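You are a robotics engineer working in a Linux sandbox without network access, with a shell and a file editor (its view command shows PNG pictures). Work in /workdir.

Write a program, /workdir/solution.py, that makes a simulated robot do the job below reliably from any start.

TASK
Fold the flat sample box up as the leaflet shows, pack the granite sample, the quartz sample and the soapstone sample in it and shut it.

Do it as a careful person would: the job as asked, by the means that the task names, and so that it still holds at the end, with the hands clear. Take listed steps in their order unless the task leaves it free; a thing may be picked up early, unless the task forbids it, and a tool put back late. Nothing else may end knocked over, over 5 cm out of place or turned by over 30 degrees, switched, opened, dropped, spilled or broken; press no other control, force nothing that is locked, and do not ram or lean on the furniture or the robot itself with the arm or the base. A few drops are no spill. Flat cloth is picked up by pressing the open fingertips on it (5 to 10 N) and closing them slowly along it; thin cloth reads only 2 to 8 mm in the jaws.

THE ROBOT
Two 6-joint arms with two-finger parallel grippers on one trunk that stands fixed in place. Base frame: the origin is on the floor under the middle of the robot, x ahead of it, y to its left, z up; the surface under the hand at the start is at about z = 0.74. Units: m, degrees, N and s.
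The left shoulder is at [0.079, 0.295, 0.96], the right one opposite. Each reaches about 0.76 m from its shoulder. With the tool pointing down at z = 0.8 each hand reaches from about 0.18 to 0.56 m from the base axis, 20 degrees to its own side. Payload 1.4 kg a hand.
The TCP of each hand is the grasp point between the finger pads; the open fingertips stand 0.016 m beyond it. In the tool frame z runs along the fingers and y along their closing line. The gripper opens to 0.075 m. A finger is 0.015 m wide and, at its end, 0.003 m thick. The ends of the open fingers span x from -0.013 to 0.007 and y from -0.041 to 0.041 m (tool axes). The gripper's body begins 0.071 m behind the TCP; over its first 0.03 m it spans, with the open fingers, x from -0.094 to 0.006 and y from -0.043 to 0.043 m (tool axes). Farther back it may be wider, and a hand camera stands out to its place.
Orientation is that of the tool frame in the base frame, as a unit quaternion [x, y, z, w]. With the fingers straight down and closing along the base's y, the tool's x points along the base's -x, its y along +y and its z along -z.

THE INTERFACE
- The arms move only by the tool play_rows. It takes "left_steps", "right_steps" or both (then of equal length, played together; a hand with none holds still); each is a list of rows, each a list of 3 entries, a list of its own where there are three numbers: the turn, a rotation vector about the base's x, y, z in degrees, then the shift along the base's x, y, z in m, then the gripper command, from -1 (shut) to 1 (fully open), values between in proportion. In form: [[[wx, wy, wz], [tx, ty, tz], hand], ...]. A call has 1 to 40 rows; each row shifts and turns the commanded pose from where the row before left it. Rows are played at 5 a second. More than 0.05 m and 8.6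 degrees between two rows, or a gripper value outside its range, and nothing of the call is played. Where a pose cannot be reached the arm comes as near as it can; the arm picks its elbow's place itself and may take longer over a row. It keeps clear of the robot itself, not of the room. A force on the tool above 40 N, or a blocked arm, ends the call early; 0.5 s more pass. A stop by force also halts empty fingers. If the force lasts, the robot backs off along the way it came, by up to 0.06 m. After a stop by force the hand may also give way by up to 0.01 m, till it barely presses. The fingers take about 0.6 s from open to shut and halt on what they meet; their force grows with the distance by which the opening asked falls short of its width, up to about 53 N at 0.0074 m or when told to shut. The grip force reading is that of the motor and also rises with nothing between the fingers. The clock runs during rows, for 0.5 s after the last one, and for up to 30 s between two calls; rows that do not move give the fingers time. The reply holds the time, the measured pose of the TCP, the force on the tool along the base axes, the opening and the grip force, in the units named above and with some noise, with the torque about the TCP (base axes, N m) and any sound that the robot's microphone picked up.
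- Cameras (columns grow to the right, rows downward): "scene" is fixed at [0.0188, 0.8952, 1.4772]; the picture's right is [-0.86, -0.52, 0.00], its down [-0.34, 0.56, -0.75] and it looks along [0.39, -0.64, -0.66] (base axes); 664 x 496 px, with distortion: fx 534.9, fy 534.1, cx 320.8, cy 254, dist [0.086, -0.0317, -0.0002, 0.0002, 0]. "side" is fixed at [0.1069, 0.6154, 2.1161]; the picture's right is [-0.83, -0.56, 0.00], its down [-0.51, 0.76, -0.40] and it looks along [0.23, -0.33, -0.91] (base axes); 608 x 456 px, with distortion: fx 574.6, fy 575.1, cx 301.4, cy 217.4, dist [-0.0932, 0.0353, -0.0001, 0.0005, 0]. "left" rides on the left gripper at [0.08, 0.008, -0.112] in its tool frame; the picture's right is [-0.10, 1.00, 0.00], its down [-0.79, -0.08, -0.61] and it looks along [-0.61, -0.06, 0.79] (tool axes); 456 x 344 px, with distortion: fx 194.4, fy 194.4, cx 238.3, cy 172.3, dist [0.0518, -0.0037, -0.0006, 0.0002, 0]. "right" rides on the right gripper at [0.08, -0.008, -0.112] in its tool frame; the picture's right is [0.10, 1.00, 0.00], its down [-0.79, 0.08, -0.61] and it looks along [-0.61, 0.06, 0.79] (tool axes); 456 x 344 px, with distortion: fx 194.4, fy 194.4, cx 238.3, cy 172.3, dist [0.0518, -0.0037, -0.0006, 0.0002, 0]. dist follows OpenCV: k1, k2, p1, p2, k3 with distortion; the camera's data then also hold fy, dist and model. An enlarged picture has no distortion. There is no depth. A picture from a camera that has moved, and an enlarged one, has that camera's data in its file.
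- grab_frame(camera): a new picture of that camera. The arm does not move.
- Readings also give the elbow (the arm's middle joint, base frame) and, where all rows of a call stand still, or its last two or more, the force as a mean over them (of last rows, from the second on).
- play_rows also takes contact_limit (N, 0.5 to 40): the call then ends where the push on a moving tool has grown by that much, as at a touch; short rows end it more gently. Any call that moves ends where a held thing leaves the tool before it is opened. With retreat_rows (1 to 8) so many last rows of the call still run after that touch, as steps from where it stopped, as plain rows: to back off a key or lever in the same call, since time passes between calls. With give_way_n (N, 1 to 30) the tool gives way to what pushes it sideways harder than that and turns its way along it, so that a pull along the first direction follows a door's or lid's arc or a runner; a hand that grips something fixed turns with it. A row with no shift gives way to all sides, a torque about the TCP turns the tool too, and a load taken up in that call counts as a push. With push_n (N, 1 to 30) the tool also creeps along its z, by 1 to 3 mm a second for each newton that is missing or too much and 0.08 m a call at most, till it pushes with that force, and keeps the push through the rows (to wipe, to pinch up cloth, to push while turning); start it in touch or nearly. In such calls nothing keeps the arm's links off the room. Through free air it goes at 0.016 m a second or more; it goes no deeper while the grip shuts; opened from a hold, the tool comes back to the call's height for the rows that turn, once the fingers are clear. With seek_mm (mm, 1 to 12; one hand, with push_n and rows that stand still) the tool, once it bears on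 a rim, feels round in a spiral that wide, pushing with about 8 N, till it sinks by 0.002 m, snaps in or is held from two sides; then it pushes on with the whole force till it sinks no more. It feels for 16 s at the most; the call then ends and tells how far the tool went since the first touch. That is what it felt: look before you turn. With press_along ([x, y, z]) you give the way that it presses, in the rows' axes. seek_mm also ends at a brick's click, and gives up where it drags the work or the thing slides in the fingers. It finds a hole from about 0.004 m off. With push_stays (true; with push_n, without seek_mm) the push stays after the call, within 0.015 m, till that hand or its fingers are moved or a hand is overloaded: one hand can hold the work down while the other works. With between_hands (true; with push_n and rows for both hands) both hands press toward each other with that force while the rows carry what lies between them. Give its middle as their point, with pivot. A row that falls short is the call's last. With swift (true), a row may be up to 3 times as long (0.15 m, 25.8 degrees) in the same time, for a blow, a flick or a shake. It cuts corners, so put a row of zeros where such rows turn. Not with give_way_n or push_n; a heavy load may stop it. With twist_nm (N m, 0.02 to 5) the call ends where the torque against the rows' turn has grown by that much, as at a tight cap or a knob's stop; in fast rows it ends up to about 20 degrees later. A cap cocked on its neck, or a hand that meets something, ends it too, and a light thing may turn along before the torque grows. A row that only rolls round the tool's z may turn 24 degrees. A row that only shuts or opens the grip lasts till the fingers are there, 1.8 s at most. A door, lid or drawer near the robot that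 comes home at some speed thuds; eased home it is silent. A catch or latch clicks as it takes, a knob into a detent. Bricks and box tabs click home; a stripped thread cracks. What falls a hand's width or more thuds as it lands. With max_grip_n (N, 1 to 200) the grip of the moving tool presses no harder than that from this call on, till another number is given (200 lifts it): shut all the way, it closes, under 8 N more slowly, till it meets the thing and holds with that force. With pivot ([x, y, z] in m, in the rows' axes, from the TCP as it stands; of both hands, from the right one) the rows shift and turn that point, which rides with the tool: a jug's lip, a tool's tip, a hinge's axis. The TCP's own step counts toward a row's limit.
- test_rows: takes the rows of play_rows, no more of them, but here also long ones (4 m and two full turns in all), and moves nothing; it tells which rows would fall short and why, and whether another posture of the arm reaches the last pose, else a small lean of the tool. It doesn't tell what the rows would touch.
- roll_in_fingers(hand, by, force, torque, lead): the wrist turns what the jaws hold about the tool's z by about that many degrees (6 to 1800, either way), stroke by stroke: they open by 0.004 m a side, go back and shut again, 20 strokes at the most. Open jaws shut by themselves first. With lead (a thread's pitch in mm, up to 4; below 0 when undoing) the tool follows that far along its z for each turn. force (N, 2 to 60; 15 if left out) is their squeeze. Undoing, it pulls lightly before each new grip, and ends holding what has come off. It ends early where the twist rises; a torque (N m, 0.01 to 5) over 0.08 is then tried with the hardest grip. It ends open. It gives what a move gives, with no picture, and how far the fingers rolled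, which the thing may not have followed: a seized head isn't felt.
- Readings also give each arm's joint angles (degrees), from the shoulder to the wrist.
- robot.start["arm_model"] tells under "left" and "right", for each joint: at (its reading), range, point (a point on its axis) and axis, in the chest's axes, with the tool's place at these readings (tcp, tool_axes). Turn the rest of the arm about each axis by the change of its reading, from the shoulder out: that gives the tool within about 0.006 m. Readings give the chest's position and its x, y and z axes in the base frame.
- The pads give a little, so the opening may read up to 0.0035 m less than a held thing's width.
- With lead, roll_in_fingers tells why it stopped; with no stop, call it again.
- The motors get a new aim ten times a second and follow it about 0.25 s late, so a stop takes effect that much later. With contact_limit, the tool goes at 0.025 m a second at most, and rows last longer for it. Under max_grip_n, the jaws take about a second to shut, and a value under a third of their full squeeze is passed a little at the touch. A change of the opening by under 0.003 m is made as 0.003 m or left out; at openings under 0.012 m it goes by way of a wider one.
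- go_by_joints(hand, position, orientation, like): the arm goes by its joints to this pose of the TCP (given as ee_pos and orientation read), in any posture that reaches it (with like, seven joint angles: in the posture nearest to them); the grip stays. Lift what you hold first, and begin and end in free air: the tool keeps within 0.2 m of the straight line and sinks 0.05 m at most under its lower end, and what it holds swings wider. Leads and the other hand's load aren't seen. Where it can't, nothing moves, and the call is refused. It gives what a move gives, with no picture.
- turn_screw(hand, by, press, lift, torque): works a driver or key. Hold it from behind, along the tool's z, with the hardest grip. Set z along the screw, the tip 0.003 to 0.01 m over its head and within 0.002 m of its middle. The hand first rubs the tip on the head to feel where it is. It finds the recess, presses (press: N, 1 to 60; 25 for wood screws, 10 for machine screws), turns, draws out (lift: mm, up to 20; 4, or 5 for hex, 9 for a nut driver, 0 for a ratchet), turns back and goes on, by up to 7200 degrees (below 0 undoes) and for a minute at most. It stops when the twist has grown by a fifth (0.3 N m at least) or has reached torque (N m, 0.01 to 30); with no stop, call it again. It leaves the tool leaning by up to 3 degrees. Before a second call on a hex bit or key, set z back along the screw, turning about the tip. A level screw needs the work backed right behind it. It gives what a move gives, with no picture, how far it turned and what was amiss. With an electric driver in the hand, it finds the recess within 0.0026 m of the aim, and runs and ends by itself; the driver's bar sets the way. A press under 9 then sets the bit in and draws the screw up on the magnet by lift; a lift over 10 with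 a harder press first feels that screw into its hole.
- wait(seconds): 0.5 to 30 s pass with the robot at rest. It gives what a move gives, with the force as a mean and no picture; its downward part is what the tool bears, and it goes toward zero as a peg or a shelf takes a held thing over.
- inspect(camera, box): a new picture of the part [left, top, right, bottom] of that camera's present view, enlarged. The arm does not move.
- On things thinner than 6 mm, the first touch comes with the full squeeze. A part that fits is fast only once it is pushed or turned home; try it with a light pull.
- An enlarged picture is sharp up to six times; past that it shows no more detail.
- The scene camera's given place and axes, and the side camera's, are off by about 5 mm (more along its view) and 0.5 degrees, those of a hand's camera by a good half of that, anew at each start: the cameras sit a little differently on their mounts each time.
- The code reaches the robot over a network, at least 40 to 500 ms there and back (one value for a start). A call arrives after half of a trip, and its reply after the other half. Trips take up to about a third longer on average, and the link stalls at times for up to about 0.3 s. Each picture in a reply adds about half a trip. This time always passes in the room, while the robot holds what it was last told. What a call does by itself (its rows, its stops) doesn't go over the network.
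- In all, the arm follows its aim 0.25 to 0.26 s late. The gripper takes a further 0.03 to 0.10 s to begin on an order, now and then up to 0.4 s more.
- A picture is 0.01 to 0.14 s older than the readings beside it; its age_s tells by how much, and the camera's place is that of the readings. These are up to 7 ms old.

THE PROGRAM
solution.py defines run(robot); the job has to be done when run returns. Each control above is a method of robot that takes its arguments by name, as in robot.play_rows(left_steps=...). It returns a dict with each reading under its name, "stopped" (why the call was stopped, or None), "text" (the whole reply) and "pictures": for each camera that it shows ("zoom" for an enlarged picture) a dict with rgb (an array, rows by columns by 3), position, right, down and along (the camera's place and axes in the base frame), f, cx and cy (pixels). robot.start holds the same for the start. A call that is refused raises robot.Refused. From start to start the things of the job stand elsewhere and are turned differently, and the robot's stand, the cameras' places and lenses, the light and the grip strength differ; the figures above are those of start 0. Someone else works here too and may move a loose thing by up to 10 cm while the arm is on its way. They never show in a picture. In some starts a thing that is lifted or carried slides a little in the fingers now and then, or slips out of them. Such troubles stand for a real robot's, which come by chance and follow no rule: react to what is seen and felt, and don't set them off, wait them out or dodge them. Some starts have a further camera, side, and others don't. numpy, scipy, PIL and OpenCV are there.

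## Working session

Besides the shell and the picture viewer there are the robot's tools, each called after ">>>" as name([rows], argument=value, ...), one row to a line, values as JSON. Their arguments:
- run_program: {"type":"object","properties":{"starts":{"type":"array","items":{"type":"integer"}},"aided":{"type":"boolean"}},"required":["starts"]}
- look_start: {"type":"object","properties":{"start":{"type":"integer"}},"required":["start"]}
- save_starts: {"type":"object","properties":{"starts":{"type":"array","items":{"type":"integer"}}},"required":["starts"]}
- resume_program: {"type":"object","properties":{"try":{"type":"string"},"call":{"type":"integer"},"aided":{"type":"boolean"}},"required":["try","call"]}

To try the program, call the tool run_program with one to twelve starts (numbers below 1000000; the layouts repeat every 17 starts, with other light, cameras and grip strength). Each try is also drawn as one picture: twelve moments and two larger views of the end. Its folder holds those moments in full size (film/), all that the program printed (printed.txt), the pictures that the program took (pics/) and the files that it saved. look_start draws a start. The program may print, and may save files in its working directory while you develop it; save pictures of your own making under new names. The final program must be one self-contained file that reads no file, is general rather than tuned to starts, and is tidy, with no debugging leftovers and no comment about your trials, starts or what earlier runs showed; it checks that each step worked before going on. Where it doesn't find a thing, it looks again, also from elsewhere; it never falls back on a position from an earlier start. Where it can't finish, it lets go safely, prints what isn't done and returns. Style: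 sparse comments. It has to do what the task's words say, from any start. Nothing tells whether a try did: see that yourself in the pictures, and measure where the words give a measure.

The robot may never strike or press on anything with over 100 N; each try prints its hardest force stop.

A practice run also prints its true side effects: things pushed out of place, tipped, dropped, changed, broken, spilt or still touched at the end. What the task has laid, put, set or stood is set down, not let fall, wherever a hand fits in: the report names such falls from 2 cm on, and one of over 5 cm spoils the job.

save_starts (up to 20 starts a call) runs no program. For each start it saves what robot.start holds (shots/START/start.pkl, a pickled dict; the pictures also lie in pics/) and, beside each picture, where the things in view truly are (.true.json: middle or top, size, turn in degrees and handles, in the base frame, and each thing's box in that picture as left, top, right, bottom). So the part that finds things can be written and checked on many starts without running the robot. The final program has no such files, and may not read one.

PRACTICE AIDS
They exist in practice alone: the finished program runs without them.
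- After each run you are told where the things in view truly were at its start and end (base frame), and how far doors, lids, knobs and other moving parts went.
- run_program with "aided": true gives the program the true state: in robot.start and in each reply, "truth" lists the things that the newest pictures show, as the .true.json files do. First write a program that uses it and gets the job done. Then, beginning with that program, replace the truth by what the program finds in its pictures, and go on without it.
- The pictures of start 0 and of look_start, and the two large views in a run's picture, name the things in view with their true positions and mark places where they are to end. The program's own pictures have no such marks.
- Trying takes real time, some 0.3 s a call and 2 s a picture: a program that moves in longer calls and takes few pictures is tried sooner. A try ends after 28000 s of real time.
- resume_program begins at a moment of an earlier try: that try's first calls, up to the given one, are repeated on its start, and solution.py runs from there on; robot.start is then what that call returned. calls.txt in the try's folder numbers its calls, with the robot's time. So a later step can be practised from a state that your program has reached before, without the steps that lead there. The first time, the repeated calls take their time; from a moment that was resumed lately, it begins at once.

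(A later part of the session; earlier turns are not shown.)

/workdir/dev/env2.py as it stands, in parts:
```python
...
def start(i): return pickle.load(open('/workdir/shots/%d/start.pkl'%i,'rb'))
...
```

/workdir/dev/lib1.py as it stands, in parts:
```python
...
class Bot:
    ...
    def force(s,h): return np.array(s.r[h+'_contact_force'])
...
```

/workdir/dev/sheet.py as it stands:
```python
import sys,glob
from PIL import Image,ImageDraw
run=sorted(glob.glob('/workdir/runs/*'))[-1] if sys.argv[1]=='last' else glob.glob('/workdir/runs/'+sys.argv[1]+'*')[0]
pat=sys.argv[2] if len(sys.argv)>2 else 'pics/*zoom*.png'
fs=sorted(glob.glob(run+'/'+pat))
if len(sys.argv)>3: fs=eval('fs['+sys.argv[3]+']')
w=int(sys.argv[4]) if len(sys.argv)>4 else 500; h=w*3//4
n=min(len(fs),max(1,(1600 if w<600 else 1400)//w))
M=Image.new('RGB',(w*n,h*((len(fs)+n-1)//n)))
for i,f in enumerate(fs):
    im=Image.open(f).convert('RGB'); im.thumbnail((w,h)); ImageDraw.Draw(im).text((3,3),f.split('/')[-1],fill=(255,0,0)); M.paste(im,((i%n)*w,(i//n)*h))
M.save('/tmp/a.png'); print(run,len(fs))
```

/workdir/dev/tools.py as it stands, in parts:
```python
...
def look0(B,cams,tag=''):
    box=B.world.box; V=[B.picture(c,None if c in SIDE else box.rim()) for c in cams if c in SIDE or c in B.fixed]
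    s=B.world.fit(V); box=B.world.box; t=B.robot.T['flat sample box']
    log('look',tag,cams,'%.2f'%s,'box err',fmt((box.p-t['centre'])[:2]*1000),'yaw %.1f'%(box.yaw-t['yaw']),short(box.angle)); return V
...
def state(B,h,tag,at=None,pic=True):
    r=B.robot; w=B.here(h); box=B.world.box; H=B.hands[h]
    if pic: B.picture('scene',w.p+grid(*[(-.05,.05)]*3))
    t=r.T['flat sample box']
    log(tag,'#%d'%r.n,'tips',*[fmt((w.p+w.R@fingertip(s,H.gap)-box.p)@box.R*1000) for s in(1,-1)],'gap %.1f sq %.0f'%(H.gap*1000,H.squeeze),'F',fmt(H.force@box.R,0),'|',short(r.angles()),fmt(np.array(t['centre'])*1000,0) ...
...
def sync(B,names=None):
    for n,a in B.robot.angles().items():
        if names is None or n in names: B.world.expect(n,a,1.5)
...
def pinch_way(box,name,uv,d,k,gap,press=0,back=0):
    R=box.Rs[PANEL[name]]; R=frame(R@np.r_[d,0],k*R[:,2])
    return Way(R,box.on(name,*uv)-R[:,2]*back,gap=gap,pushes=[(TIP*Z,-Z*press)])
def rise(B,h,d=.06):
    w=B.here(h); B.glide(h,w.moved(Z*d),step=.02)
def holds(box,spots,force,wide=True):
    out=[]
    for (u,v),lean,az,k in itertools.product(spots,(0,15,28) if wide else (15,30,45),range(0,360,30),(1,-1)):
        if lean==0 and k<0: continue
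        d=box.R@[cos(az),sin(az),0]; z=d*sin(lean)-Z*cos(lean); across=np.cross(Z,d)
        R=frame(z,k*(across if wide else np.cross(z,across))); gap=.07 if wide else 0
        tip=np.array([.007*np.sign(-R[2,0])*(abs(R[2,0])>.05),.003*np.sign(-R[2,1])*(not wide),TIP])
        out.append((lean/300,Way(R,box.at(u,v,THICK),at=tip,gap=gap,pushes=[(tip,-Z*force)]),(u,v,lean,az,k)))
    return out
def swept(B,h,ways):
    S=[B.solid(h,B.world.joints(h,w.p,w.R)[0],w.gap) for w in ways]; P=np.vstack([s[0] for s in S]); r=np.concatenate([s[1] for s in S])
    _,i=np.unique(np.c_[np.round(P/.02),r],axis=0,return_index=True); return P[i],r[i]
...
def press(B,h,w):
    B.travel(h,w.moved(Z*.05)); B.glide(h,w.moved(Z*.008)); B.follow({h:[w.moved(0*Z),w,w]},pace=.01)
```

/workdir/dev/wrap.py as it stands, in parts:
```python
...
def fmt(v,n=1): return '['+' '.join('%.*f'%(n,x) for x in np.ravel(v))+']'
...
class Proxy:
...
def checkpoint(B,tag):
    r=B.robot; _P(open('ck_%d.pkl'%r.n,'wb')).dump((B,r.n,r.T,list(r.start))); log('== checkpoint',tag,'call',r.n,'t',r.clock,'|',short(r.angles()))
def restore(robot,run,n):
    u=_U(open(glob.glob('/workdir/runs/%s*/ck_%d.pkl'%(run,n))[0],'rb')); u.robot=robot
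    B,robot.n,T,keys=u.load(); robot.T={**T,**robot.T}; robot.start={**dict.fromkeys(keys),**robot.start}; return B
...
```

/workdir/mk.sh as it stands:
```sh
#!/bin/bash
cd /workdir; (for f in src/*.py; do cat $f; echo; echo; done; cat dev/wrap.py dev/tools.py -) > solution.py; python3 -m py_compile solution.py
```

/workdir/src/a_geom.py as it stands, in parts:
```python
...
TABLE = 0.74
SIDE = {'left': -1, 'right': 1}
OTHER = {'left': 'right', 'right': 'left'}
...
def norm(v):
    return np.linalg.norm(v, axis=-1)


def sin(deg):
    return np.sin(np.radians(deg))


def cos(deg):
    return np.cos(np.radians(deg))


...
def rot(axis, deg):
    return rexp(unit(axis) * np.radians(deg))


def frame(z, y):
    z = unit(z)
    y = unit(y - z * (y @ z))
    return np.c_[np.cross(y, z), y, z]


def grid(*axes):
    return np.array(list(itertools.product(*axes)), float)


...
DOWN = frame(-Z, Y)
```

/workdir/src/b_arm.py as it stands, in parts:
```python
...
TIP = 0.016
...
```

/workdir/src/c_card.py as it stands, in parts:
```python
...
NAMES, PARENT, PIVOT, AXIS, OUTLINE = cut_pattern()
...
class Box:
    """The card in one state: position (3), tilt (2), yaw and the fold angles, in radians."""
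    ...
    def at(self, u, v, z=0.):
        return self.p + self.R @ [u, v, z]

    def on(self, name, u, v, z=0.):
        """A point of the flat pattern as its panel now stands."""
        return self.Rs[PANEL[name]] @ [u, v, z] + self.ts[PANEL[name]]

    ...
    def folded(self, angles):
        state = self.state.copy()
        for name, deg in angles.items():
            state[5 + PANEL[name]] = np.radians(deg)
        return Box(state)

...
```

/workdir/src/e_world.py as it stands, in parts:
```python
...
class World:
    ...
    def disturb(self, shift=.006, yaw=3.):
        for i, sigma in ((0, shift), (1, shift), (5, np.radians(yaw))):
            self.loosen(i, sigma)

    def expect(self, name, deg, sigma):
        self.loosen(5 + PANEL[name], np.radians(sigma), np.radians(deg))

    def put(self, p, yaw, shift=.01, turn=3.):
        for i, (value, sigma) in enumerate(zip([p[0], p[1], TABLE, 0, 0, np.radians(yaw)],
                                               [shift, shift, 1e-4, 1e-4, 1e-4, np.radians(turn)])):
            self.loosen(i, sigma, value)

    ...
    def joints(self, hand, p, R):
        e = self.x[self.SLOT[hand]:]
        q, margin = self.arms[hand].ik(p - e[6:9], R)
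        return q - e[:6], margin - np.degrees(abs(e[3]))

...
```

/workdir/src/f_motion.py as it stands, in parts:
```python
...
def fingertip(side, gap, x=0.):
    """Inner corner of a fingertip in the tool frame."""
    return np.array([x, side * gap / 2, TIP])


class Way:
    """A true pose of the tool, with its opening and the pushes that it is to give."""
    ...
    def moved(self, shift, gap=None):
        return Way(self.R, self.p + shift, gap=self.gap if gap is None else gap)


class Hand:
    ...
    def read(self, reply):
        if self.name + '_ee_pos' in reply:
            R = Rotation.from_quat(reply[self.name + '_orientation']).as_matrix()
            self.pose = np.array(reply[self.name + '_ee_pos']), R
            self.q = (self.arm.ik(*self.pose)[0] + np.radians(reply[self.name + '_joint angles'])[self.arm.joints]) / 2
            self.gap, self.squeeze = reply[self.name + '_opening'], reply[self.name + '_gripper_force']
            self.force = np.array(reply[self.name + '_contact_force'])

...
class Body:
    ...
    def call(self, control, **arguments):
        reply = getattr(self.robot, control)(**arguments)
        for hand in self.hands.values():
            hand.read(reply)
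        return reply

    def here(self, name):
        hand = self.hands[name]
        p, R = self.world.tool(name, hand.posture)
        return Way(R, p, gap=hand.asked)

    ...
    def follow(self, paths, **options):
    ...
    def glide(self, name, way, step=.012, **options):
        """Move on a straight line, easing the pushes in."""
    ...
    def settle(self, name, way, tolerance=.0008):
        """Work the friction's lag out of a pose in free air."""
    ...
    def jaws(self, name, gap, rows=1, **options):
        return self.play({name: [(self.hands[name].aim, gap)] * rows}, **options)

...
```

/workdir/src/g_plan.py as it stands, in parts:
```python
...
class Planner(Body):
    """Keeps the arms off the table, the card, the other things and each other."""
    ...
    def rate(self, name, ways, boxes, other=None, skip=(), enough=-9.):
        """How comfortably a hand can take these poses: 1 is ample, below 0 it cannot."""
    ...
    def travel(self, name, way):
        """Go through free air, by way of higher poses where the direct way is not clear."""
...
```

```bash
cd /workdir; cat $(ls -d runs/* | tail -1)/log.txt
```

```text
best 1.00 left (0, 1)
best 1.00 left (0, 1)
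brace right -2.98 (np.float64(0.04), np.float64(-0.16), 28, 120, 1) 77 0.3s
brace right -1.42 (np.float64(0.0), np.float64(-0.16), 45, 90, -1) 144 0.2s
best -4.36 right (0, -1)
best -8.93 right (0, 1)
brace left 1.00 (np.float64(-0.04), np.float64(0.17), 0, 0, 1) 547 0.1s
best 1.00 left (0, -1)
best 0.48 left (0, -1)
brace right 0.95 (np.float64(-0.04), np.float64(-0.16), 15, 0, 1) 77 0.0s
brace right 0.95 (np.float64(-0.04), np.float64(-0.16), 15, 60, 1) 144 0.0s
holding #101 tips [-35.0 -127.6 -3.1] [-35.3 -197.4 -2.0] gap 69.8 sq 0 F [1 2 10] | left=81 lfe=-8 lbe=-8 right=85 rfe=-8 rbe=-9 [405 267 742] -11.0 0
look  ['left'] 0.72 box err [-4.8 3.5] yaw -0.6 left=79 lfe=-8 lbe=-8 right=85 rfe=-8 rbe=-9
pinched #107 tips [-106.2 111.5 23.3] [-104.0 111.8 23.8] gap 2.3 sq 23 F [1 1 0] | left=79 lfe=-8 lbe=-10 right=85 rfe=-8 rbe=-9 [404 268 742] -11.0 0
over #109 tips [-87.1 45.9 27.7] [-89.2 45.1 27.1] gap 2.3 sq 23 F [-1 -2 5] | left=75 lfe=-8 lbe=159 right=85 rfe=-8 rbe=-9 [404 268 742] -11.0 0
done left back ear #114 tips [-68.7 91.2 79.8] [-67.6 65.9 78.9] gap 25.4 sq 0 F [-0 -1 -2] | left=78 lfe=-8 lbe=88 right=85 rfe=-8 rbe=-9 [404 268 742] -11.0 0
look  ['left'] 0.70 box err [0.1 2.4] yaw -0.2 left=79 lfe=-8 lbe=88 right=84 rfe=-8 rbe=-10
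pinched #121 tips [104.3 116.5 20.4] [102.0 116.9 20.6] gap 2.3 sq 24 F [-2 -1 1] | left=78 lfe=-8 lbe=88 right=85 rfe=-8 rbe=-9 [404 268 742] -11.0 0
over #123 tips [76.1 43.0 29.0] [79.1 41.7 28.4] gap 3.4 sq 23 F [-2 1 1] | front=3 back=-1 left=78 lfe=-8 lbe=88 right=81 rfe=-8 rbe=151 [403 269 745] -10.0 3
done right back ear #128 tips [51.1 87.6 69.7] [49.6 62.7 66.8] gap 25.1 sq 0 F [4 2 -1] | left=78 lfe=-8 lbe=88 right=82 rfe=-8 rbe=87 [403 270 742] -10.0 0
== checkpoint ears call 128 t 227.6 | left=78 lfe=-8 lbe=88 right=82 rfe=-8 rbe=87
```

```bash
cd /workdir; cat > /tmp/study.py <<'E'
import sys,time
exec(open('/workdir/dev/env2.py').read())
def log(*a): pass
exec(open('/workdir/dev/tools.py').read())
class Rb: start=start(5)
B=Planner(Rb); W=B.world
class Rm:
    def distance(s,P): return norm(np.maximum(abs(P-[.45,-.12,.747])-[.2,.12,.028],0))
B.room=Rm()
def mk(x,y,yaw,ang):
    s=np.zeros(5+len(NAMES)); s[:3]=x,y,TABLE; s[5]=np.radians(yaw); return Box(s).folded(ang)
def best(B,options,boxes,other=None,skip=()):
    R=[]
    for cost,h,ways,tag in options:
        w=B.rate(h,ways,boxes,other,skip,0)-cost
        if w>0: R.append((w,h,ways,tag))
    return sorted(R,key=lambda r:-r[0])
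def brace(B,h,options,other,boxes,floor=0):
    O=[]
    for cost,w,tag in options:
        if h not in w.m: w.m[h]=B.world.joints(h,w.p,w.R)[1]
        m=w.m[h]
        if m>3: O.append((min(1,m/12)-cost,cost,w,tag))
    O.sort(key=lambda o:-o[0]); top=(floor,None,None)
    for bound,cost,w,tag in O:
        if bound<=top[0]: break
        c=np.array([[0,0,0],[-.045,0,-.08],[.05,0,-.115]])@w.R.T+w.p
        if ((cdist(c,other[0])-other[1]).min()-.04)/.015-cost<=top[0]: continue
        v=B.rate(h,[w],boxes,other,(),top[0]+cost)-cost
        if v>top[0]: top=(v,w,tag)
    return top
def pair(options,boxes,hs):
    top=(0,'.',None,None)
    for w,h,ways,tag in best(B,options,boxes)[:6]:
        if w<=top[0]: break
        v,_,t=brace(B,OTHER[h],hs,swept(B,h,ways),boxes[:1],top[0])
        if min(v,w)>top[0]: top=(min(v,w),h[0],tag,t)
    return top
def H(*a):
    hs=holds(*a)
    for o in hs: o[1].m={}
    return hs
def ear_ways(box,name,sk,k,angles,gap):
    s=SIDE[name.split()[0]]; e=-1 if 'front' in name else 1
    return [pinch_way(box.folded({name:a}),name,(s*.135,e*.117),(-s*cos(sk),sin(sk)),k,gap) for a in angles]
def front_ways(box,t0,t1,sk,k):
    out=[];bs=[]
    for f,b,t,g in((0,40,t0,0),(45,40,t0,0),(90,50,(t0+t1)/2,.02),(90,100,t1,.05),(90,180,t1/2,.015)):
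        bx=box.folded({'front':f,'top':b/2,'inner':b/2}); R=rot(box.u,t)@rot(box.v,sk)@frame(-Z,k*box.v)
        out.append(Way(R,bx.on('inner',0,-.163,-.002),at=fingertip(k,g),gap=g)); bs.append(bx)
    return out,bs
def cell(t): return ' .' if t[1]=='.' else (t[1].upper() if t[1]=='l' else t[1])+str(min(9,int(t[0]*10)))
if __name__=='__main__':
  for yaw in map(int,sys.argv[1:]):
    print('yaw',yaw,'cols y=.12 .17 .22 .27; cells: lfe rfe lbe rbe | front')
    for x in(.33,.38,.43,.48,.53):
        row=[]
        for y in(.12,.17,.22,.27):
            box=mk(x,y,yaw,{'left':83,'right':83}); A=(-8,50,105,160); c=[]
            hs=H(box,grid((-.04,.04),(-.15,-.1,-.04,.04,.11,.18,.25)),10)
            for name in('left front ear','right front ear','left back ear','right back ear'):
                c.append(cell(pair([(abs(sk)/100,h,ear_ways(box,name,sk,k,A,.003),(sk,k)) for h in SIDE for sk in(0,15,-15) for k in(1,-1)],[box.folded({name:a}) for a in A],hs)))
            box=box.folded({n:87 for n in NAMES if 'ear' in n}); O=[]
            for h,t0,t1,sk,k in itertools.product(SIDE,(30,),(15,),(0,20,-20),(1,-1)):
                ways,bs=front_ways(box,t0,t1,sk,k); O.append((abs(sk)/100,h,ways,(t0,t1,sk,k)))
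            c.append('|'+cell(pair(O,bs,H(box,grid((-.05,0,.05),(0,.03)),25,False))))
            row.append(''.join(c))
        print('x %.2f  '%x+'   '.join(row),flush=True)
E
cd /tmp; export OMP_NUM_THREADS=1 OPENBLAS_NUM_THREADS=1; time (python3 study.py 20 0 -20 -40 > s1.txt & python3 study.py -60 -80 -100 -120 > s2.txt; wait); cat s1.txt s2.txt
```

```text
yaw 20 cols y=.12 .17 .22 .27; cells: lfe rfe lbe rbe | front
x 0.33   . . .L8| .    . . .L9|r5    . . .L9|r8    . . .L9|r3
x 0.38   . .r0L8| .    . . .L9|r1    . .L2L9|r7    . .L3L9| .
x 0.43   . .r3 .| .    . . .L9|r1    . .L5L9| .    . .L8L9| .
x 0.48   . . . .| .    . . .L4| .    . .L5L4| .    . .L2L1| .
x 0.53   . . . .| .    . . . .| .    . . . .| .    . . . .| .
yaw 0 cols y=.12 .17 .22 .27; cells: lfe rfe lbe rbe | front
x 0.33   . . .L8| .    . .L2L9|r1    . .L3L9|r8    . .L7L9|r7
x 0.38   . . .L0| .    . .L8L9|r1    . .L9L9|r8    . .L9L9| .
x 0.43   . .L2 .| .    . .L8L8| .    . .L9L9|r3    . .L8L8| .
x 0.48   . .L3 .| .    . .L6 .| .    . .L8 .| .    . .L8 .| .
x 0.53   . . . .| .    . .L3 .| .    . .L8 .| .    . . . .| .
yaw -20 cols y=.12 .17 .22 .27; cells: lfe rfe lbe rbe | front
x 0.33   . .L5L9| .    . .L9L9|r3    . .L9L8|r8    . .L9L2|r3
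x 0.38   . .L4L8| .    . .L9L9|r5    . .L9L5|r9    . .L9L0| .
x 0.43   . .L2 .| .    . .L9 .|r5    . .L9L1|r6    . .L9L0| .
x 0.48   . . . .| .    . .L9 .|r2    . .L9 .|r0    . .L9 .| .
x 0.53   . . . .| .    . .L9 .|r2    . .L9 .| .    . .L8 .| .
yaw -40 cols y=.12 .17 .22 .27; cells: lfe rfe lbe rbe | front
x 0.33   . .L5L5| .    . .L9L2| .    . .L9 .| .    . .L7 .| .
x 0.38   . .L8L3| .    . .L9 .|r8    . .L9 .|r8    . .L7 .| .
x 0.43   . .L8 .| .    . .L9 .|r9    . .L9 .|r4    . .L6 .| .
x 0.48   . .L8 .| .    . .L9 .|r6    . .L9 .| .    . .L2 .| .
x 0.53   . .L8 .| .    . .L9 .| .    . .L8 .| .    . .L3 .| .
yaw -60 cols y=.12 .17 .22 .27; cells: lfe rfe lbe rbe | front
x 0.33   . .L1 .| .    . .L7 .| .    . . . .| .    . . . .| .
x 0.38   . .L6 .| .    . .L3 .| .    . . . .| .    . . . .| .
x 0.43   . .L5 .|r8    . .L1 .|r8    . . . .|r5    . . . .|r0
x 0.48   . .L2 .|r8    . . . .|r7    . . . .|r2    . . . .| .
x 0.53   . . . .|r5    . . . .| .    . . . .| .    . . . .| .
yaw -80 cols y=.12 .17 .22 .27; cells: lfe rfe lbe rbe | front
x 0.33   . . . .| .    . . . .| .    . . . .| .    . . . .| .
x 0.38   . . . .| .    . . . .| .    . . . .| .    . . . .| .
x 0.43   . . . .| .    . . . .| .    . . . .| .    . . . .| .
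x 0.48   . . . .|r7    . . . .|r5    . . . .| .    . . . .| .
x 0.53   . . . .|r5    . . . .| .    . . . .| .    . . . .| .
yaw -100 cols y=.12 .17 .22 .27; cells: lfe rfe lbe rbe | front
x 0.33   . . . .| .    . . .r8| .    . . .r4| .   L0 . . .| .
x 0.38   . . . .| .    .r0 .r4| .    .r2 . .| .    .r0 . .| .
x 0.43   . . . .|L1    .r0 . .|L2    . . . .|L4    . . . .|L4
x 0.48   . . . .|r5    . . . .|L5    . . . .|L5    . . . .|L2
x 0.53   . . . .| .    . . . .|L3    . . . .| .    . . . .| .
yaw -120 cols y=.12 .17 .22 .27; cells: lfe rfe lbe rbe | front
x 0.33   . . . .| .    . . .r3| .   L7 . .r8| .   L5 . .r4| .
x 0.38   . . . .| .    . . .r3| .   L3 . .r7| .    . . . .| .
x 0.43   .r5 . .|L5    .r5 .r3|L4    .r1 . .|L4    . . . .|L4
x 0.48   .r5 . .|L4    .r3 . .|L4    . . . .|L4    . . . .|L4
x 0.53   . . . .|L4    . . . .|L4    . . . .|L4    . . . .|L4
real	0m31.800s
user	0m53.934s
sys	0m0.200s
```

```bash
cd /workdir; sed -i 's/(0,15,28) if wide else (15,30,45)/(0,15,28) if wide else (10,25,40,52)/' dev/tools.py; cat > /tmp/study2.py <<'E'
src=open('/tmp/study.py').read(); exec(src[:src.index("if __name__")])
def ear_ways(box,name,lean,tilt,k,angles):
    s=SIDE[name.split()[0]]; e=-1 if 'front' in name else 1; inward=-s*box.u; out=e*box.v
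    H0=box.at(s*.0962,e*.0786,.03); R=rot(box.u,lean)@rot(box.v,tilt)@frame(-Z,k*inward); ways=[]
    for a in angles:
        b=.036*sin(a); g=max(0,b+.008) if a>60 else 0
        ways.append(Way(R,H0+inward*b+out*.036*cos(a),at=[0,k*g/2,.004],gap=g))
    return ways
for yaw in map(int,sys.argv[1:]):
    print('yaw',yaw,'cols y=.12 .17 .22 .27; cells: lfe rfe lbe rbe | front')
    for x in(.33,.38,.43,.48,.53):
        row=[]
        for y in(.12,.17,.22,.27):
            box=mk(x,y,yaw,{'left':83,'right':83}); A=(-15,50,105,155); c=[]
            hs=H(box,grid((-.05,.05),(-.15,-.1,-.04,.04,.11,.18,.25)),10,False)
            for name in('left front ear','right front ear','left back ear','right back ear'):
                c.append(cell(pair([(abs(l)/150+abs(t)/70,h,ear_ways(box,name,l,t,k,A),(l,t,k)) for h in SIDE for l in(0,15,-15,30,-30) for t in(0,12,-12) for k in(1,-1)],[box.folded({name:a}) for a in A],hs)))
            box=box.folded({n:87 for n in NAMES if 'ear' in n}); O=[]
            for h,t0,t1,sk,k in itertools.product(SIDE,(30,),(15,),(0,20,-20),(1,-1)):
                ways,bs=front_ways(box,t0,t1,sk,k); O.append((abs(sk)/100,h,ways,(t0,t1,sk,k)))
            c.append('|'+cell(pair(O,bs,H(box,grid((-.05,0,.05),(0,.03)),25,False))))
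            row.append(''.join(c))
        print('x %.2f  '%x+'   '.join(row),flush=True)
E
cd /tmp; export OMP_NUM_THREADS=1 OPENBLAS_NUM_THREADS=1; time (python3 study2.py 20 0 -20 -40 > s1.txt & python3 study2.py -60 -80 -100 -120 > s2.txt; wait); cat s1.txt s2.txt
```

```text
yaw 20 cols y=.12 .17 .22 .27; cells: lfe rfe lbe rbe | front
x 0.33   .r7L6L9| .   r9L9L6L9|r5   r9L9L7L9|r8   L1L9L7L9|r3
x 0.38   .L8L8L9| .   r9L9L9L9|r1   r9L9L9L9|r7   L1L9L9L9| .
x 0.43   .L7L8L9| .   r9L8L9L9|r1    .L8L9L9| .    .L8L9L9| .
x 0.48   .L2L8L9| .   r7L6L9L9| .    .L6L8L9| .    .L6L9L9| .
x 0.53   . . .L7| .   r6 .L8L8| .    . .L8L7| .    . .L8L8| .
yaw 0 cols y=.12 .17 .22 .27; cells: lfe rfe lbe rbe | front
x 0.33  r7 .L8L9| .   r9L8L9L9|r1   r9L9L9L9|r8   L8L9L9L9|r7
x 0.38   . .L8L9| .   r9L9L9L9|r1   r8L9L9L9|r8   L8L9L9L9| .
x 0.43   . .L6L9| .   r9L8L9L9| .   L2L9L9L9|r3   L4L9L9L9| .
x 0.48   . .L6L8| .    .L6L9L8| .    .L7L9L8| .   L4L8L9L8| .
x 0.53   . .L2L1| .   r7 .L9L1| .    . .L9L1| .   L2L0L9L1| .
yaw -20 cols y=.12 .17 .22 .27; cells: lfe rfe lbe rbe | front
x 0.33  r6 .L9L9| .   L2r9L9L9|r3   L7L6L9L9|r8   L7L3L9L9|r3
x 0.38  r9 .L9L9| .   r9L9L9L9|r5   L9L9L9L9|r9   L9L5L9L9| .
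x 0.43  r9 .L9L8| .   L0L9L9L9|r5   L9L9L9L9|r6   L8L9L9L9| .
x 0.48  r9 .L9L6| .    .L8L9L8|r2   L3L8L9L8|r0   L4L8L9L7| .
x 0.53   . .L9 .| .    . .L9 .|r2   L3L1L9 .| .   L5L7L9L0| .
yaw -40 cols y=.12 .17 .22 .27; cells: lfe rfe lbe rbe | front
x 0.33   . .L9L9| .    .r3L9L9| .    . .L9L9| .    . .L9L9| .
x 0.38  L4 .L9L9| .   L6r3L9L9|r8   L9L2L9L9|r8   L9L4L9L9| .
x 0.43  L0 .L9L7| .   L7L3L9L8|r9   L9L7L9L8|r4   L9L7L9L8| .
x 0.48   . .L9L3| .   L6L3L9L6|r6   L9L8L9L6| .   L9L8L9L6| .
x 0.53   . .L8 .| .   L0L1L9 .| .   L9L7L9 .| .   L8L8L9 .| .
yaw -60 cols y=.12 .17 .22 .27; cells: lfe rfe lbe rbe | front
x 0.33   . .L9r8| .    .r9L9L4| .    . .L9L3| .    . .L9L3| .
x 0.38  L7 .L9L8| .   L7r8L9L8| .   L7 .L9L8| .   L7 .L9L8| .
x 0.43  L8 .L9L5|r8   L9r8L9L7|r8   L9L3L9L8|r5   L9L3L9L8|r0
x 0.48  L8 .L9L2|r8   L9L5L9L6|r7   L9 .L9L6|r2   L9 .L9L7| .
x 0.53  L8 .L8 .|r4   L9L6L8 .| .   L9 .L8 .| .   L9 .L8 .| .
yaw -80 cols y=.12 .17 .22 .27; cells: lfe rfe lbe rbe | front
x 0.33   . .L9r8| .    .r6L9r8| .    .r1L9 .| .    . .L9L2| .
x 0.38  L9 .L9r8| .   L9r9L9L5| .   L9 .L9L3| .   L9 .L9L3| .
x 0.43  L9 .L9r3| .   L9r9L9L7| .   L9 .L9L7| .   L9 .L9L5| .
x 0.48  L9 .L9L3|r6   L9r8L9L6|r5   L9r7L9L8| .   L9 .L9L8|L1
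x 0.53  L9 .L8 .|r4   L9r8L8 .| .   L9 .L8 .| .   L9 .L8L2| .
yaw -100 cols y=.12 .17 .22 .27; cells: lfe rfe lbe rbe | front
x 0.33  L9 .L9 .| .   L9 .L9r8| .   L9 .L9 .| .   L9 .L9 .| .
x 0.38  L9r7L9 .| .   L9r6L9 .| .   L9r6L9 .| .   L9r4L9 .| .
x 0.43  L9r9L9 .|L3   L9r9L9r3|L2   L9r7L9L1|L4   L9 .L9 .|L4
x 0.48  L9r9L8 .|r4   L9r8L8L3|L4   L9 .L8L2|L4   L9 .L8L2|L2
x 0.53  L9r8L1 .| .   L9 .L4 .| .   L9 .L4L4| .   L8 .L4L6|L1
yaw -120 cols y=.12 .17 .22 .27; cells: lfe rfe lbe rbe | front
x 0.33  L9 .L9 .| .   L9 .L9r9| .   L9 .L9r8| .   L9 .L9 .| .
x 0.38  L9r8L9 .| .   L9r8L9r8| .   L9r3L9r8| .   L9L7L9 .| .
x 0.43  L9r9L8 .|L4   L9r8L8r6|L4   L9L5L9 .|L4   L6L5L6 .|L4
x 0.48  L9r9L7 .|L4   L9r8L8L2|L4   L9L3L8L2|L4   L7 .L7 .|L4
x 0.53  L9r8 . .|L2   L9 . .L3|L4   L7 . .L5|L4   L6 . . .|L3
real	0m58.227s
user	1m52.283s
sys	0m0.116s
```

```bash
cd /workdir; cat >> dev/tools.py <<'E'
def track(B,h,ways,every=2,tag=None,**kw):
    H=B.hands[h]
    for i in range(0,len(ways),every):
        part=ways[i:i+every]; ok=B.follow({h:part},**kw); w=part[-1]
        miss=B.world.joints(h,w.p,w.R)[0]-H.posture; here=B.here(h); box=B.world.box
        if tag: log(tag,i,'miss',fmt((w.p+w.R@Z*TIP-here.p-here.R@Z*TIP)@box.R*1000),'gap %.1f/%.1f sq %.0f'%(H.gap*1000,H.asked*1000,H.squeeze),'F',fmt(H.force@box.R,0),'trim',fmt(np.degrees(H.trim)))
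        if not ok: return False
        H.trim+=np.clip(miss,-.05,.05)*.7
    return True
def posed(box,p,yaw):
    s=box.state.copy(); s[:2]=p[:2]; s[5]=np.radians(yaw); return Box(s)
def drag(B,goal,yaw):
    W=B.world; box=W.box; O=[]; T=np.linspace(0,1,5)
    path=lambda box,T:[posed(box,box.p[:2]+(goal-box.p[:2])*t,box.yaw+(yaw-box.yaw)*t) for t in T]
    grip=lambda b,name,sk,k,gap: pinch_way(b,name,(SIDE[name]*.134,0),(-SIDE[name]*cos(sk),sin(sk)),k,gap)
    for h,name,sk,k in itertools.product(SIDE,SIDE,(0,20,-20),(1,-1)): O.append((abs(sk)/100+(h=='right')*.05,h,[grip(b,name,sk,k,.003) for b in path(box,T)],(name,sk,k)))
    h,_,t=best(B,O,path(box,T)); w=grip(box,*t,.03); B.travel(h,w.moved(Z*.05)); B.glide(h,w); B.jaws(h,0,max_grip_n=35)
    B.follow({h:[grip(b,*t,0) for b in path(box,np.linspace(0,1,14)[1:])]}); B.jaws(h,.03,max_grip_n=200); rise(B,h); W.put(goal,yaw); look0(B,[h,'scene'])
def ear_ways(box,name,lean,tilt,k,angles):
    wall=name.split()[0]; s=SIDE[wall]; e=-1 if 'front' in name else 1; inward=-s*box.u; out=e*box.v
    H0=box.folded({wall:86}).on(wall,s*.125,e*.0786); R=rot(box.u,lean)@rot(box.v,tilt)@frame(-Z,k*inward); ways=[]
    for a in angles:
        b=.036*sin(a)+.002*(a>90); g=max(0,b+np.interp(a,(120,155),(.01,.002)))
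        f=(inward*cos(a)-out*sin(a))*np.interp(a,(0,60,120,150),(0,1.3,1.3,0))
        ways.append(Way(R,H0+inward*b+out*.036*cos(a),at=[0,k*g/2,.004],gap=g,pushes=[(fingertip(k,g),f)]))
    return ways
def wrap_ear(B,h,name,t):
    W=B.world; w=ear_ways(W.box,name,*t,[-35])[0]; B.travel(h,w.moved(Z*.05)); W.disturb(.003,1); look0(B,[h]); box=W.box
    B.glide(h,ear_ways(box,name,*t,[-35])[0]); B.follow({h:ear_ways(box,name,*t,np.linspace(-25,158,18))},pace=.012); state(B,h,'over'); B.call('wait',seconds=2)
    B.follow({h:ear_ways(box,name,*t,np.linspace(145,60,7))}); rise(B,h,.05); W.expect(name,85,6); state(B,h,'done '+name)
PARK={'left':Way(DOWN,np.array([.25,.5,.95])),'right':Way(DOWN,np.array([.28,-.3,.95]))}
E
./mk.sh <<'E'
def run(robot):
    robot=Proxy(robot); B=restore(robot,'028',128); W=B.world; sync(B)
    rise(B,'right'); B.travel('right',PARK['right']); drag(B,np.array([.36,.24]),-20); checkpoint(B,'dragged')
    box=W.box; names=[s+' front ear' for s in SIDE]; A=(-15,50,105,155); plans={}; S=[]; h='left'; o='right'
    for name in names:
        _,ways,plans[name]=best(B,[(abs(l)/150+abs(t)/70+(k*SIDE[name.split()[0]]<0)*0,h,ear_ways(box,name,l,t,k,A),(l,t,k)) for l in(15,30) for t in(0,) for k in(1,-1)]+[(abs(l)/150+abs(t)/70,h,ear_ways(box,name,l,t,k,A),(l,t,k)) for l in(-15,-30) for t in(0,) for k in(1,-1)],[box.folded({name:a}) for a in A])
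    for name in names:
        top=(-9,)
        for l,k in itertools.product((0,-15,-30),(1,-1)):
            ways=ear_ways(box,name,l,0,k,A); v=B.rate(h,ways,[box.folded({name:a}) for a in A])
            if v<.5: continue
            hs=holds(box,grid((-.05,.05),(-.15,-.1)),10,False); S=swept(B,h,ways); w=brace(B,o,hs,S,[box]); v=min(v,B.rate(o,[w],[box],S))-abs(l)/150
            if v>top[0]: top=(v,(l,0,k),w)
        log(name,top[:2]); B.travel(h,Way(DOWN,box.at(0,.1,.12))); press(B,o,top[2]); wrap_ear(B,h,name,top[1]); rise(B,o)
    checkpoint(B,'ears')
E
```

```text
(no output)
```

>>> resume_program(try="028_start5", call=128, aided=true)

```text
start 5: the program ran to its end; ended at 319 s after 38 calls; force stops 0; side effects: none; picture: runs/029_start5/film.png
truly, at the start (base frame, m): flat sample box middle [0.427, 0.203, 0.741], turned -82.0 degrees; granite sample middle [0.448, -0.008, 0.764], turned -106.0 degrees; flat sample box inside top [0.429, 0.203, 0.743], turned -82.0 degrees; quartz sample middle [0.424, -0.082, 0.764], turned -111.0 degrees; soapstone sample middle [0.4, -0.157, 0.764], turned -107.0 degrees; stone sample board middle [0.424, -0.082, 0.747], turned -108.0 degrees; flat sample box wall top middle [0.3, 0.186, 0.741], turned to -0.0 degrees (shut 90.0, open 0.0); flat sample box inner wall middle [0.276, 0.182, 0.741], turned to 0.0 degrees (shut 90.0, open 0.0); flat sample box front wall middle [0.325, 0.189, 0.741], turned to -0.0 degrees (shut 90.0, open 0.0); flat sample box right front ear middle [0.339, 0.072, 0.741], turned to -0.0 degrees (shut 90.0, open 0.0); flat sample box right side middle [0.443, 0.086, 0.741], turned to 0.0 degrees (shut 90.0, open 0.0); flat sample box left front ear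 middle [0.307, 0.306, 0.741], turned to -0.0 degrees (shut 90.0, open 0.0); flat sample box left side middle [0.411, 0.32, 0.741], turned to 0.0 degrees (shut 90.0, open 0.0); flat sample box back wall middle [0.53, 0.217, 0.741], turned to -0.0 degrees (shut 90.0, open 0.0); flat sample box right back ear middle [0.545, 0.1, 0.741], turned to 0.0 degrees (shut 90.0, open 0.0); flat sample box left back ear middle [0.513, 0.334, 0.741], turned to 0.0 degrees (shut 90.0, open 0.0)
truly, at the end (base frame, m): flat sample box middle [0.387, 0.238, 0.742], turned -28.0 degrees; granite sample middle [0.448, -0.008, 0.764], turned -106.0 degrees; flat sample box inside top [0.387, 0.24, 0.743], turned -28.0 degrees; quartz sample middle [0.424, -0.082, 0.764], turned -111.0 degrees; soapstone sample middle [0.4, -0.157, 0.764], turned -107.0 degrees; flat sample box right front ear middle [0.432, 0.094, 0.76], turned to -8.9 degrees (shut 90.0, open 0.0); flat sample box left front ear middle [0.25, 0.192, 0.763], turned to 1.8 degrees (shut 90.0, open 0.0); flat sample box front wall middle [0.338, 0.147, 0.742], turned to 0.0 degrees (shut 90.0, open 0.0); flat sample box inner wall middle [0.314, 0.104, 0.741], turned to 0.1 degrees (shut 90.0, open 0.0); flat sample box wall top middle [0.326, 0.125, 0.742], turned to -0.1 degrees (shut 90.0, open 0.0); flat sample box right side middle [0.478, 0.189, 0.762], turned to 69.3 degrees (shut 90.0, open 0.0); flat sample box right back ear middle [0.496, 0.27, 0.77], turned to 86.7 degrees (shut 90.0, open 0.0); flat sample box left side middle [0.299, 0.285, 0.763], turned to 81.9 degrees (shut 90.0, open 0.0); flat sample box back wall middle [0.435, 0.329, 0.742], turned to -0.0 degrees (shut 90.0, open 0.0); stone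 sample board middle [0.424, -0.082, 0.747], turned -108.0 degrees; flat sample box left back ear middle [0.357, 0.343, 0.766], turned to 88.0 degrees (shut 90.0, open 0.0)
truly, parts that move: flat sample box wall top turns from 90 (shut) to 0 (open) degrees: -0 at the start, -0.1 to 0.2 on the way, -0.1 at the end; flat sample box inner wall turns from 90 (shut) to 0 (open) degrees: 0 at the start, 0 to 0.1 on the way, 0.1 at the end; flat sample box front wall turns from 90 (shut) to 0 (open) degrees: -0 at the start, -0 to 2.6 on the way, 0 at the end; flat sample box right front ear turns from 90 (shut) to 0 (open) degrees: -0 at the start, -11.4 to -0 on the way, -8.9 at the end; flat sample box right side turns from 90 (shut) to 0 (open) degrees: 0 at the start, 0 to 85.2 on the way, 69.3 at the end; flat sample box left front ear turns from 90 (shut) to 0 (open) degrees: -0 at the start, -8.3 to 10.7 on the way, 1.8 at the end; flat sample box left side turns from 90 (shut) to 0 (open) degrees: 0 at the start, 0 to 92.3 on the way, 81.9 at the end; flat sample box back wall turns from 90 (shut) to 0 (open) degrees: -0 at the start, -1.2 to -0 on the way, -0 at the end
```

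```bash
cd /workdir; sed 's/np.float64//g' $(ls -d runs/* | tail -1)/log.txt; python3 dev/sheet.py last 'pics/*zoom*.png' '-4:' 400
```

```text
best 1.00 left ('left', 0, -1)
look  ['left', 'scene'] 0.64 box err [-0.1 0.3] yaw -0.2 front=-1 left=77 lfe=-8 lbe=88 lw=-1 right=81 rfe=-8 rbe=88 rw=1
== checkpoint dragged call 138 t 248.0 | left=82 lfe=-8 lbe=88 right=82 rfe=-8 rbe=87
best 0.90 left (-15, 0, -1)
best 0.90 left (15, 0, 1)
brace right 0.90 ((0.05), (-0.15), 25, 120, 1) 124 0.0s
brace right 0.92 ((0.05), (-0.1), 25, 120, 1) 124 0.0s
brace right 0.96 ((0.05), (-0.15), 10, 120, 1) 124 0.0s
left front ear ((0.9791104623662941), (0, 0, -1))
look  ['left'] 0.55 box err [0.0 0.4] yaw 0.1 front=-1 left=77 lfe=-9 lbe=88 lw=-1 right=81 rfe=-9 rbe=88 rw=1
over #147 tips [-111.6 -46.0 12.2] [-94.2 -46.1 10.5] gap 17.4 sq 0 F [2 -1 -1] | left=89 lbe=88 right=82 rfe=-8 rbe=87 [386 239 742] -28.0 0
done left front ear #151 tips [-138.1 -76.1 57.9] [-98.0 -74.8 49.3] gap 41.0 sq 0 F [-1 0 -1] | left=82 lfe=2 lbe=88 right=82 rfe=-8 rbe=87 [387 239 742] -28.0 0
brace right 0.69 ((-0.05), (-0.15), 10, 30, -1) 124 0.1s
brace right -0.21 ((0.05), (-0.15), 52, 30, -1) 124 0.1s
brace right 0.97 ((-0.05), (-0.15), 10, 30, -1) 124 0.0s
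brace right 0.29 ((-0.05), (-0.15), 10, 30, -1) 124 0.1s
brace right 0.80 ((-0.05), (-0.15), 10, 30, -1) 124 0.1s
right front ear (0.9, (-15, 0, 1))
look  ['left'] 0.06 box err [-26.9 2.3] yaw 10.0 front=-1 left=77 lfe=85 lbe=88 lw=-1 right=81 rfe=-9 rbe=88 rw=1
over #161 tips [77.8 -48.7 10.8] [94.9 -48.9 9.4] gap 17.2 sq 0 F [-4 -1 1] | left=82 lfe=2 lbe=88 right=69 rfe=-9 rbe=87 [386 238 742] -28.0 0
done right front ear #165 tips [53.5 -95.6 53.0] [93.7 -96.2 46.1] gap 40.8 sq 0 F [-1 -1 -2] | left=82 lfe=2 lbe=88 right=69 rfe=-9 rbe=87 [387 238 742] -28.0 0
== checkpoint ears call 166 t 318.9 | left=82 lfe=2 lbe=88 right=69 rfe=-9 rbe=87
/workdir/runs/029_start5 4
```

View /tmp/a.png

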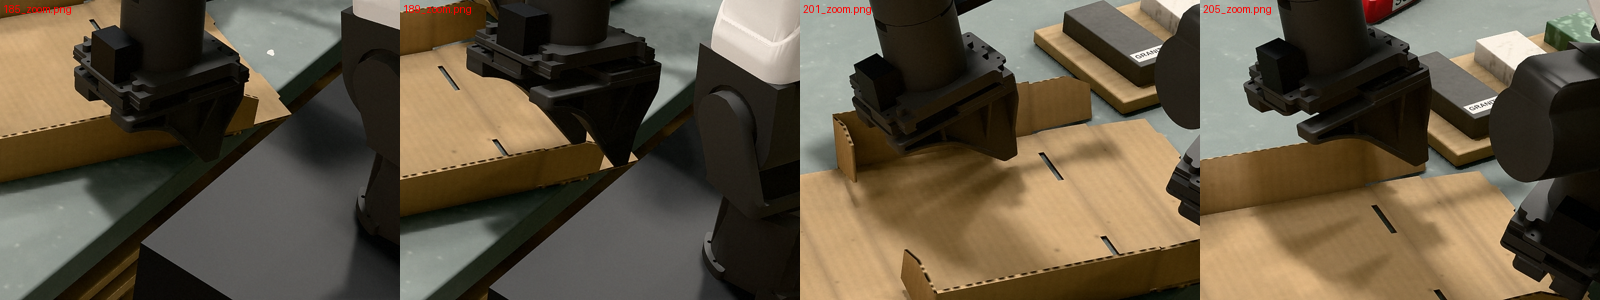

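```bash
cd /workdir; sed -n '138,152p' runs/029_start5/calls.txt | cut -c1-260; ls runs/029_start5/film runs/029_start5/pics | head -40; python3 dev/sheet.py last 'film/*' '2:8' 520
```

```text
138 248.5 s inspect
139 252.8 s play_rows
140 256.7 s play_rows
141 258.2 s play_rows
142 260.5 s play_rows
143 265.8 s play_rows
144 266.0 s grab_frame
145 268.1 s play_rows
146 272.6 s play_rows
147 272.7 s inspect
148 275.5 s wait
149 278.3 s play_rows
150 280.0 s play_rows
151 280.2 s inspect
152 282.6 s play_rows
runs/029_start5/film:
00_159s.png
01_170s.png
02_180s.png
03_190s.png
04_204s.png
05_218s.png
06_242s.png
07_257s.png
08_273s.png
09_289s.png
10_305s.png
11_319s.png

runs/029_start5/pics:
162_zoom.json
162_zoom.png
173_left.json
173_left.png
174_zoom.json
174_zoom.png
181_left.json
181_left.png
185_zoom.json
185_zoom.png
189_zoom.json
189_zoom.png
197_left.json
197_left.png
201_zoom.json
201_zoom.png
205_zoom.json
205_zoom.png
/workdir/runs/029_start5 6
```

View /tmp/a.png

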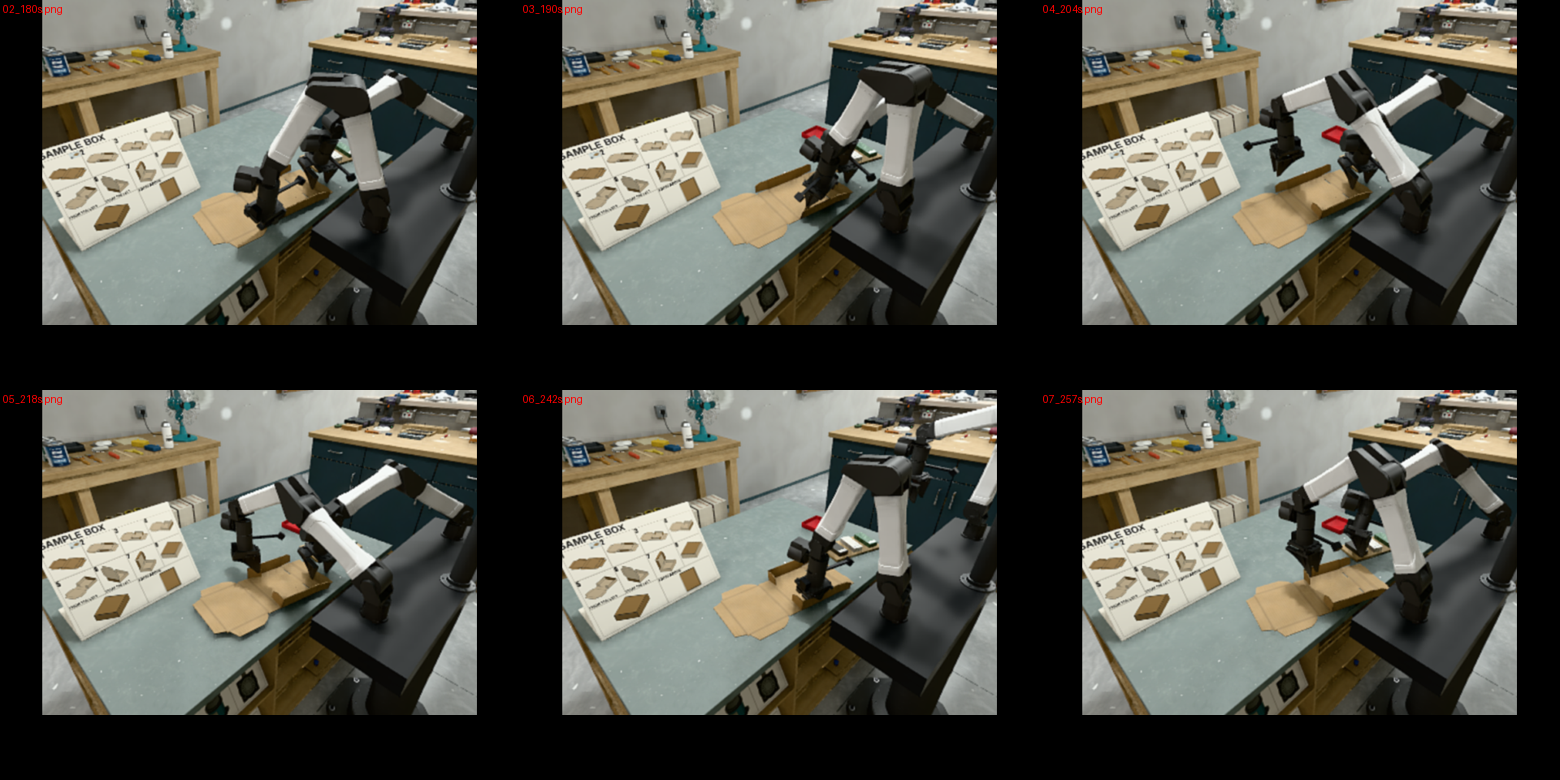

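```bash
cd /workdir; python3 - <<'E'
s=open('dev/tools.py').read()
s=s.replace("def ear_ways(box,name,lean,tilt,k,angles):\n    wall=name.split()[0]; s=SIDE[wall]; e=-1 if 'front' in name else 1;","def ear_ways(box,name,lean,tilt,angles):\n    wall=name.split()[0]; s=SIDE[wall]; e=-1 if 'front' in name else 1; k=-s*e; k*=int(np.sign(frame(-Z,-k*s*box.u)[:,0]@box.v*-e));")
s=s.replace("B.glide(h,ear_ways(box,name,*t,[-35])[0]); B.follow({h:ear_ways(box,name,*t,np.linspace(-25,158,18))},pace=.012)","B.settle(h,ear_ways(box,name,*t,[-35])[0],.002); track(B,h,ear_ways(box,name,*t,np.linspace(-25,158,18)),6,'ear',pace=.012)")
open('dev/tools.py','w').write(s)
E
./mk.sh <<'E'
def run(robot):
    robot=Proxy(robot); B=restore(robot,'029',138); W=B.world; sync(B)
    box=W.box; names=[s+' front ear' for s in SIDE]; A=(-15,50,105,155); h='left'; o='right'
    for name in names:
        top=(-9,); box=W.box
        for l in (0,-15,-30):
            ways=ear_ways(box,name,l,0,A); v=B.rate(h,ways,[box.folded({name:a}) for a in A])
            if v<.5: continue
            hs=holds(box,grid((-.05,0,.05),(-.15,-.1)),15,False); S=swept(B,h,ways); w=brace(B,o,hs,S,[box]); v=min(v,B.rate(o,[w],[box],S))-abs(l)/150
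            if v>top[0]: top=(v,(l,0),w)
        log(name,top[:2]); B.travel(h,Way(DOWN,box.at(0,.1,.12))); press(B,o,top[2]); wrap_ear(B,h,name,top[1]); B.hands[h].trim*=0; rise(B,o)
    checkpoint(B,'ears')
E
```

```text
(no output)
```

>>> resume_program(try="029_start5", call=138, aided=true)

```text
start 5: the program ran to its end; ended at 324 s after 36 calls; force stops 0; side effects: none; picture: runs/030_start5/film.png
truly, at the start (base frame, m): flat sample box middle [0.427, 0.203, 0.741], turned -82.0 degrees; granite sample middle [0.448, -0.008, 0.764], turned -106.0 degrees; flat sample box inside top [0.429, 0.203, 0.743], turned -82.0 degrees; quartz sample middle [0.424, -0.082, 0.764], turned -111.0 degrees; soapstone sample middle [0.4, -0.157, 0.764], turned -107.0 degrees; stone sample board middle [0.424, -0.082, 0.747], turned -108.0 degrees; flat sample box wall top middle [0.3, 0.186, 0.741], turned to -0.0 degrees (shut 90.0, open 0.0); flat sample box inner wall middle [0.276, 0.182, 0.741], turned to 0.0 degrees (shut 90.0, open 0.0); flat sample box front wall middle [0.325, 0.189, 0.741], turned to -0.0 degrees (shut 90.0, open 0.0); flat sample box right front ear middle [0.339, 0.072, 0.741], turned to -0.0 degrees (shut 90.0, open 0.0); flat sample box right side middle [0.443, 0.086, 0.741], turned to 0.0 degrees (shut 90.0, open 0.0); flat sample box left front ear middle [0.307, 0.306, 0.741], turned to -0.0 degrees (shut 90.0, open 0.0); flat sample box left side middle [0.411, 0.32, 0.741], turned to 0.0 degrees (shut 90.0, open 0.0); flat sample box back wall middle [0.53, 0.217, 0.741], turned to -0.0 degrees (shut 90.0, open 0.0); flat sample box right back ear middle [0.545, 0.1, 0.741], turned to 0.0 degrees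 (shut 90.0, open 0.0); flat sample box left back ear middle [0.513, 0.334, 0.741], turned to 0.0 degrees (shut 90.0, open 0.0)
truly, at the end (base frame, m): flat sample box middle [0.359, 0.249, 0.742], turned -20.0 degrees; granite sample middle [0.448, -0.008, 0.764], turned -106.0 degrees; flat sample box inside top [0.36, 0.25, 0.743], turned -20.0 degrees; quartz sample middle [0.424, -0.082, 0.764], turned -111.0 degrees; soapstone sample middle [0.4, -0.157, 0.764], turned -107.0 degrees; flat sample box right front ear middle [0.4, 0.153, 0.765], turned to 93.0 degrees (shut 90.0, open 0.0); flat sample box inner wall middle [0.308, 0.105, 0.742], turned to 0.5 degrees (shut 90.0, open 0.0); flat sample box wall top middle [0.316, 0.128, 0.742], turned to 0.6 degrees (shut 90.0, open 0.0); flat sample box front wall middle [0.324, 0.151, 0.742], turned to -1.2 degrees (shut 90.0, open 0.0); flat sample box right side middle [0.451, 0.216, 0.764], turned to 86.4 degrees (shut 90.0, open 0.0); flat sample box left front ear middle [0.264, 0.201, 0.768], turned to 92.3 degrees (shut 90.0, open 0.0); flat sample box right back ear middle [0.455, 0.299, 0.764], turned to 86.7 degrees (shut 90.0, open 0.0); flat sample box left side middle [0.265, 0.283, 0.763], turned to 80.0 degrees (shut 90.0, open 0.0); flat sample box back wall middle [0.394, 0.346, 0.742], turned to 0.2 degrees (shut 90.0, open 0.0); flat sample box left back ear middle [0.314, 0.349, 0.767], turned to 88.0 degrees (shut 90.0, open 0.0); stone sample board middle [0.424, -0.082, 0.747], turned -108.0 degrees
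truly, parts that move: flat sample box wall top turns from 90 (shut) to 0 (open) degrees: -0 at the start, -0.1 to 0.7 on the way, 0.6 at the end; flat sample box inner wall turns from 90 (shut) to 0 (open) degrees: 0 at the start, 0 to 0.6 on the way, 0.5 at the end; flat sample box front wall turns from 90 (shut) to 0 (open) degrees: -0 at the start, -1.6 to -0 on the way, -1.2 at the end; flat sample box right front ear turns from 90 (shut) to 0 (open) degrees: -0 at the start, -8.5 to 162.6 on the way, 93 at the end; flat sample box right side turns from 90 (shut) to 0 (open) degrees: 0 at the start, 0 to 92.3 on the way, 86.4 at the end; flat sample box left front ear turns from 90 (shut) to 0 (open) degrees: -0 at the start, -8.3 to 162.5 on the way, 92.3 at the end; flat sample box left side turns from 90 (shut) to 0 (open) degrees: 0 at the start, 0 to 92.3 on the way, 80 at the end; flat sample box back wall turns from 90 (shut) to 0 (open) degrees: -0 at the start, -0.3 to 0.2 on the way, 0.2 at the end
```

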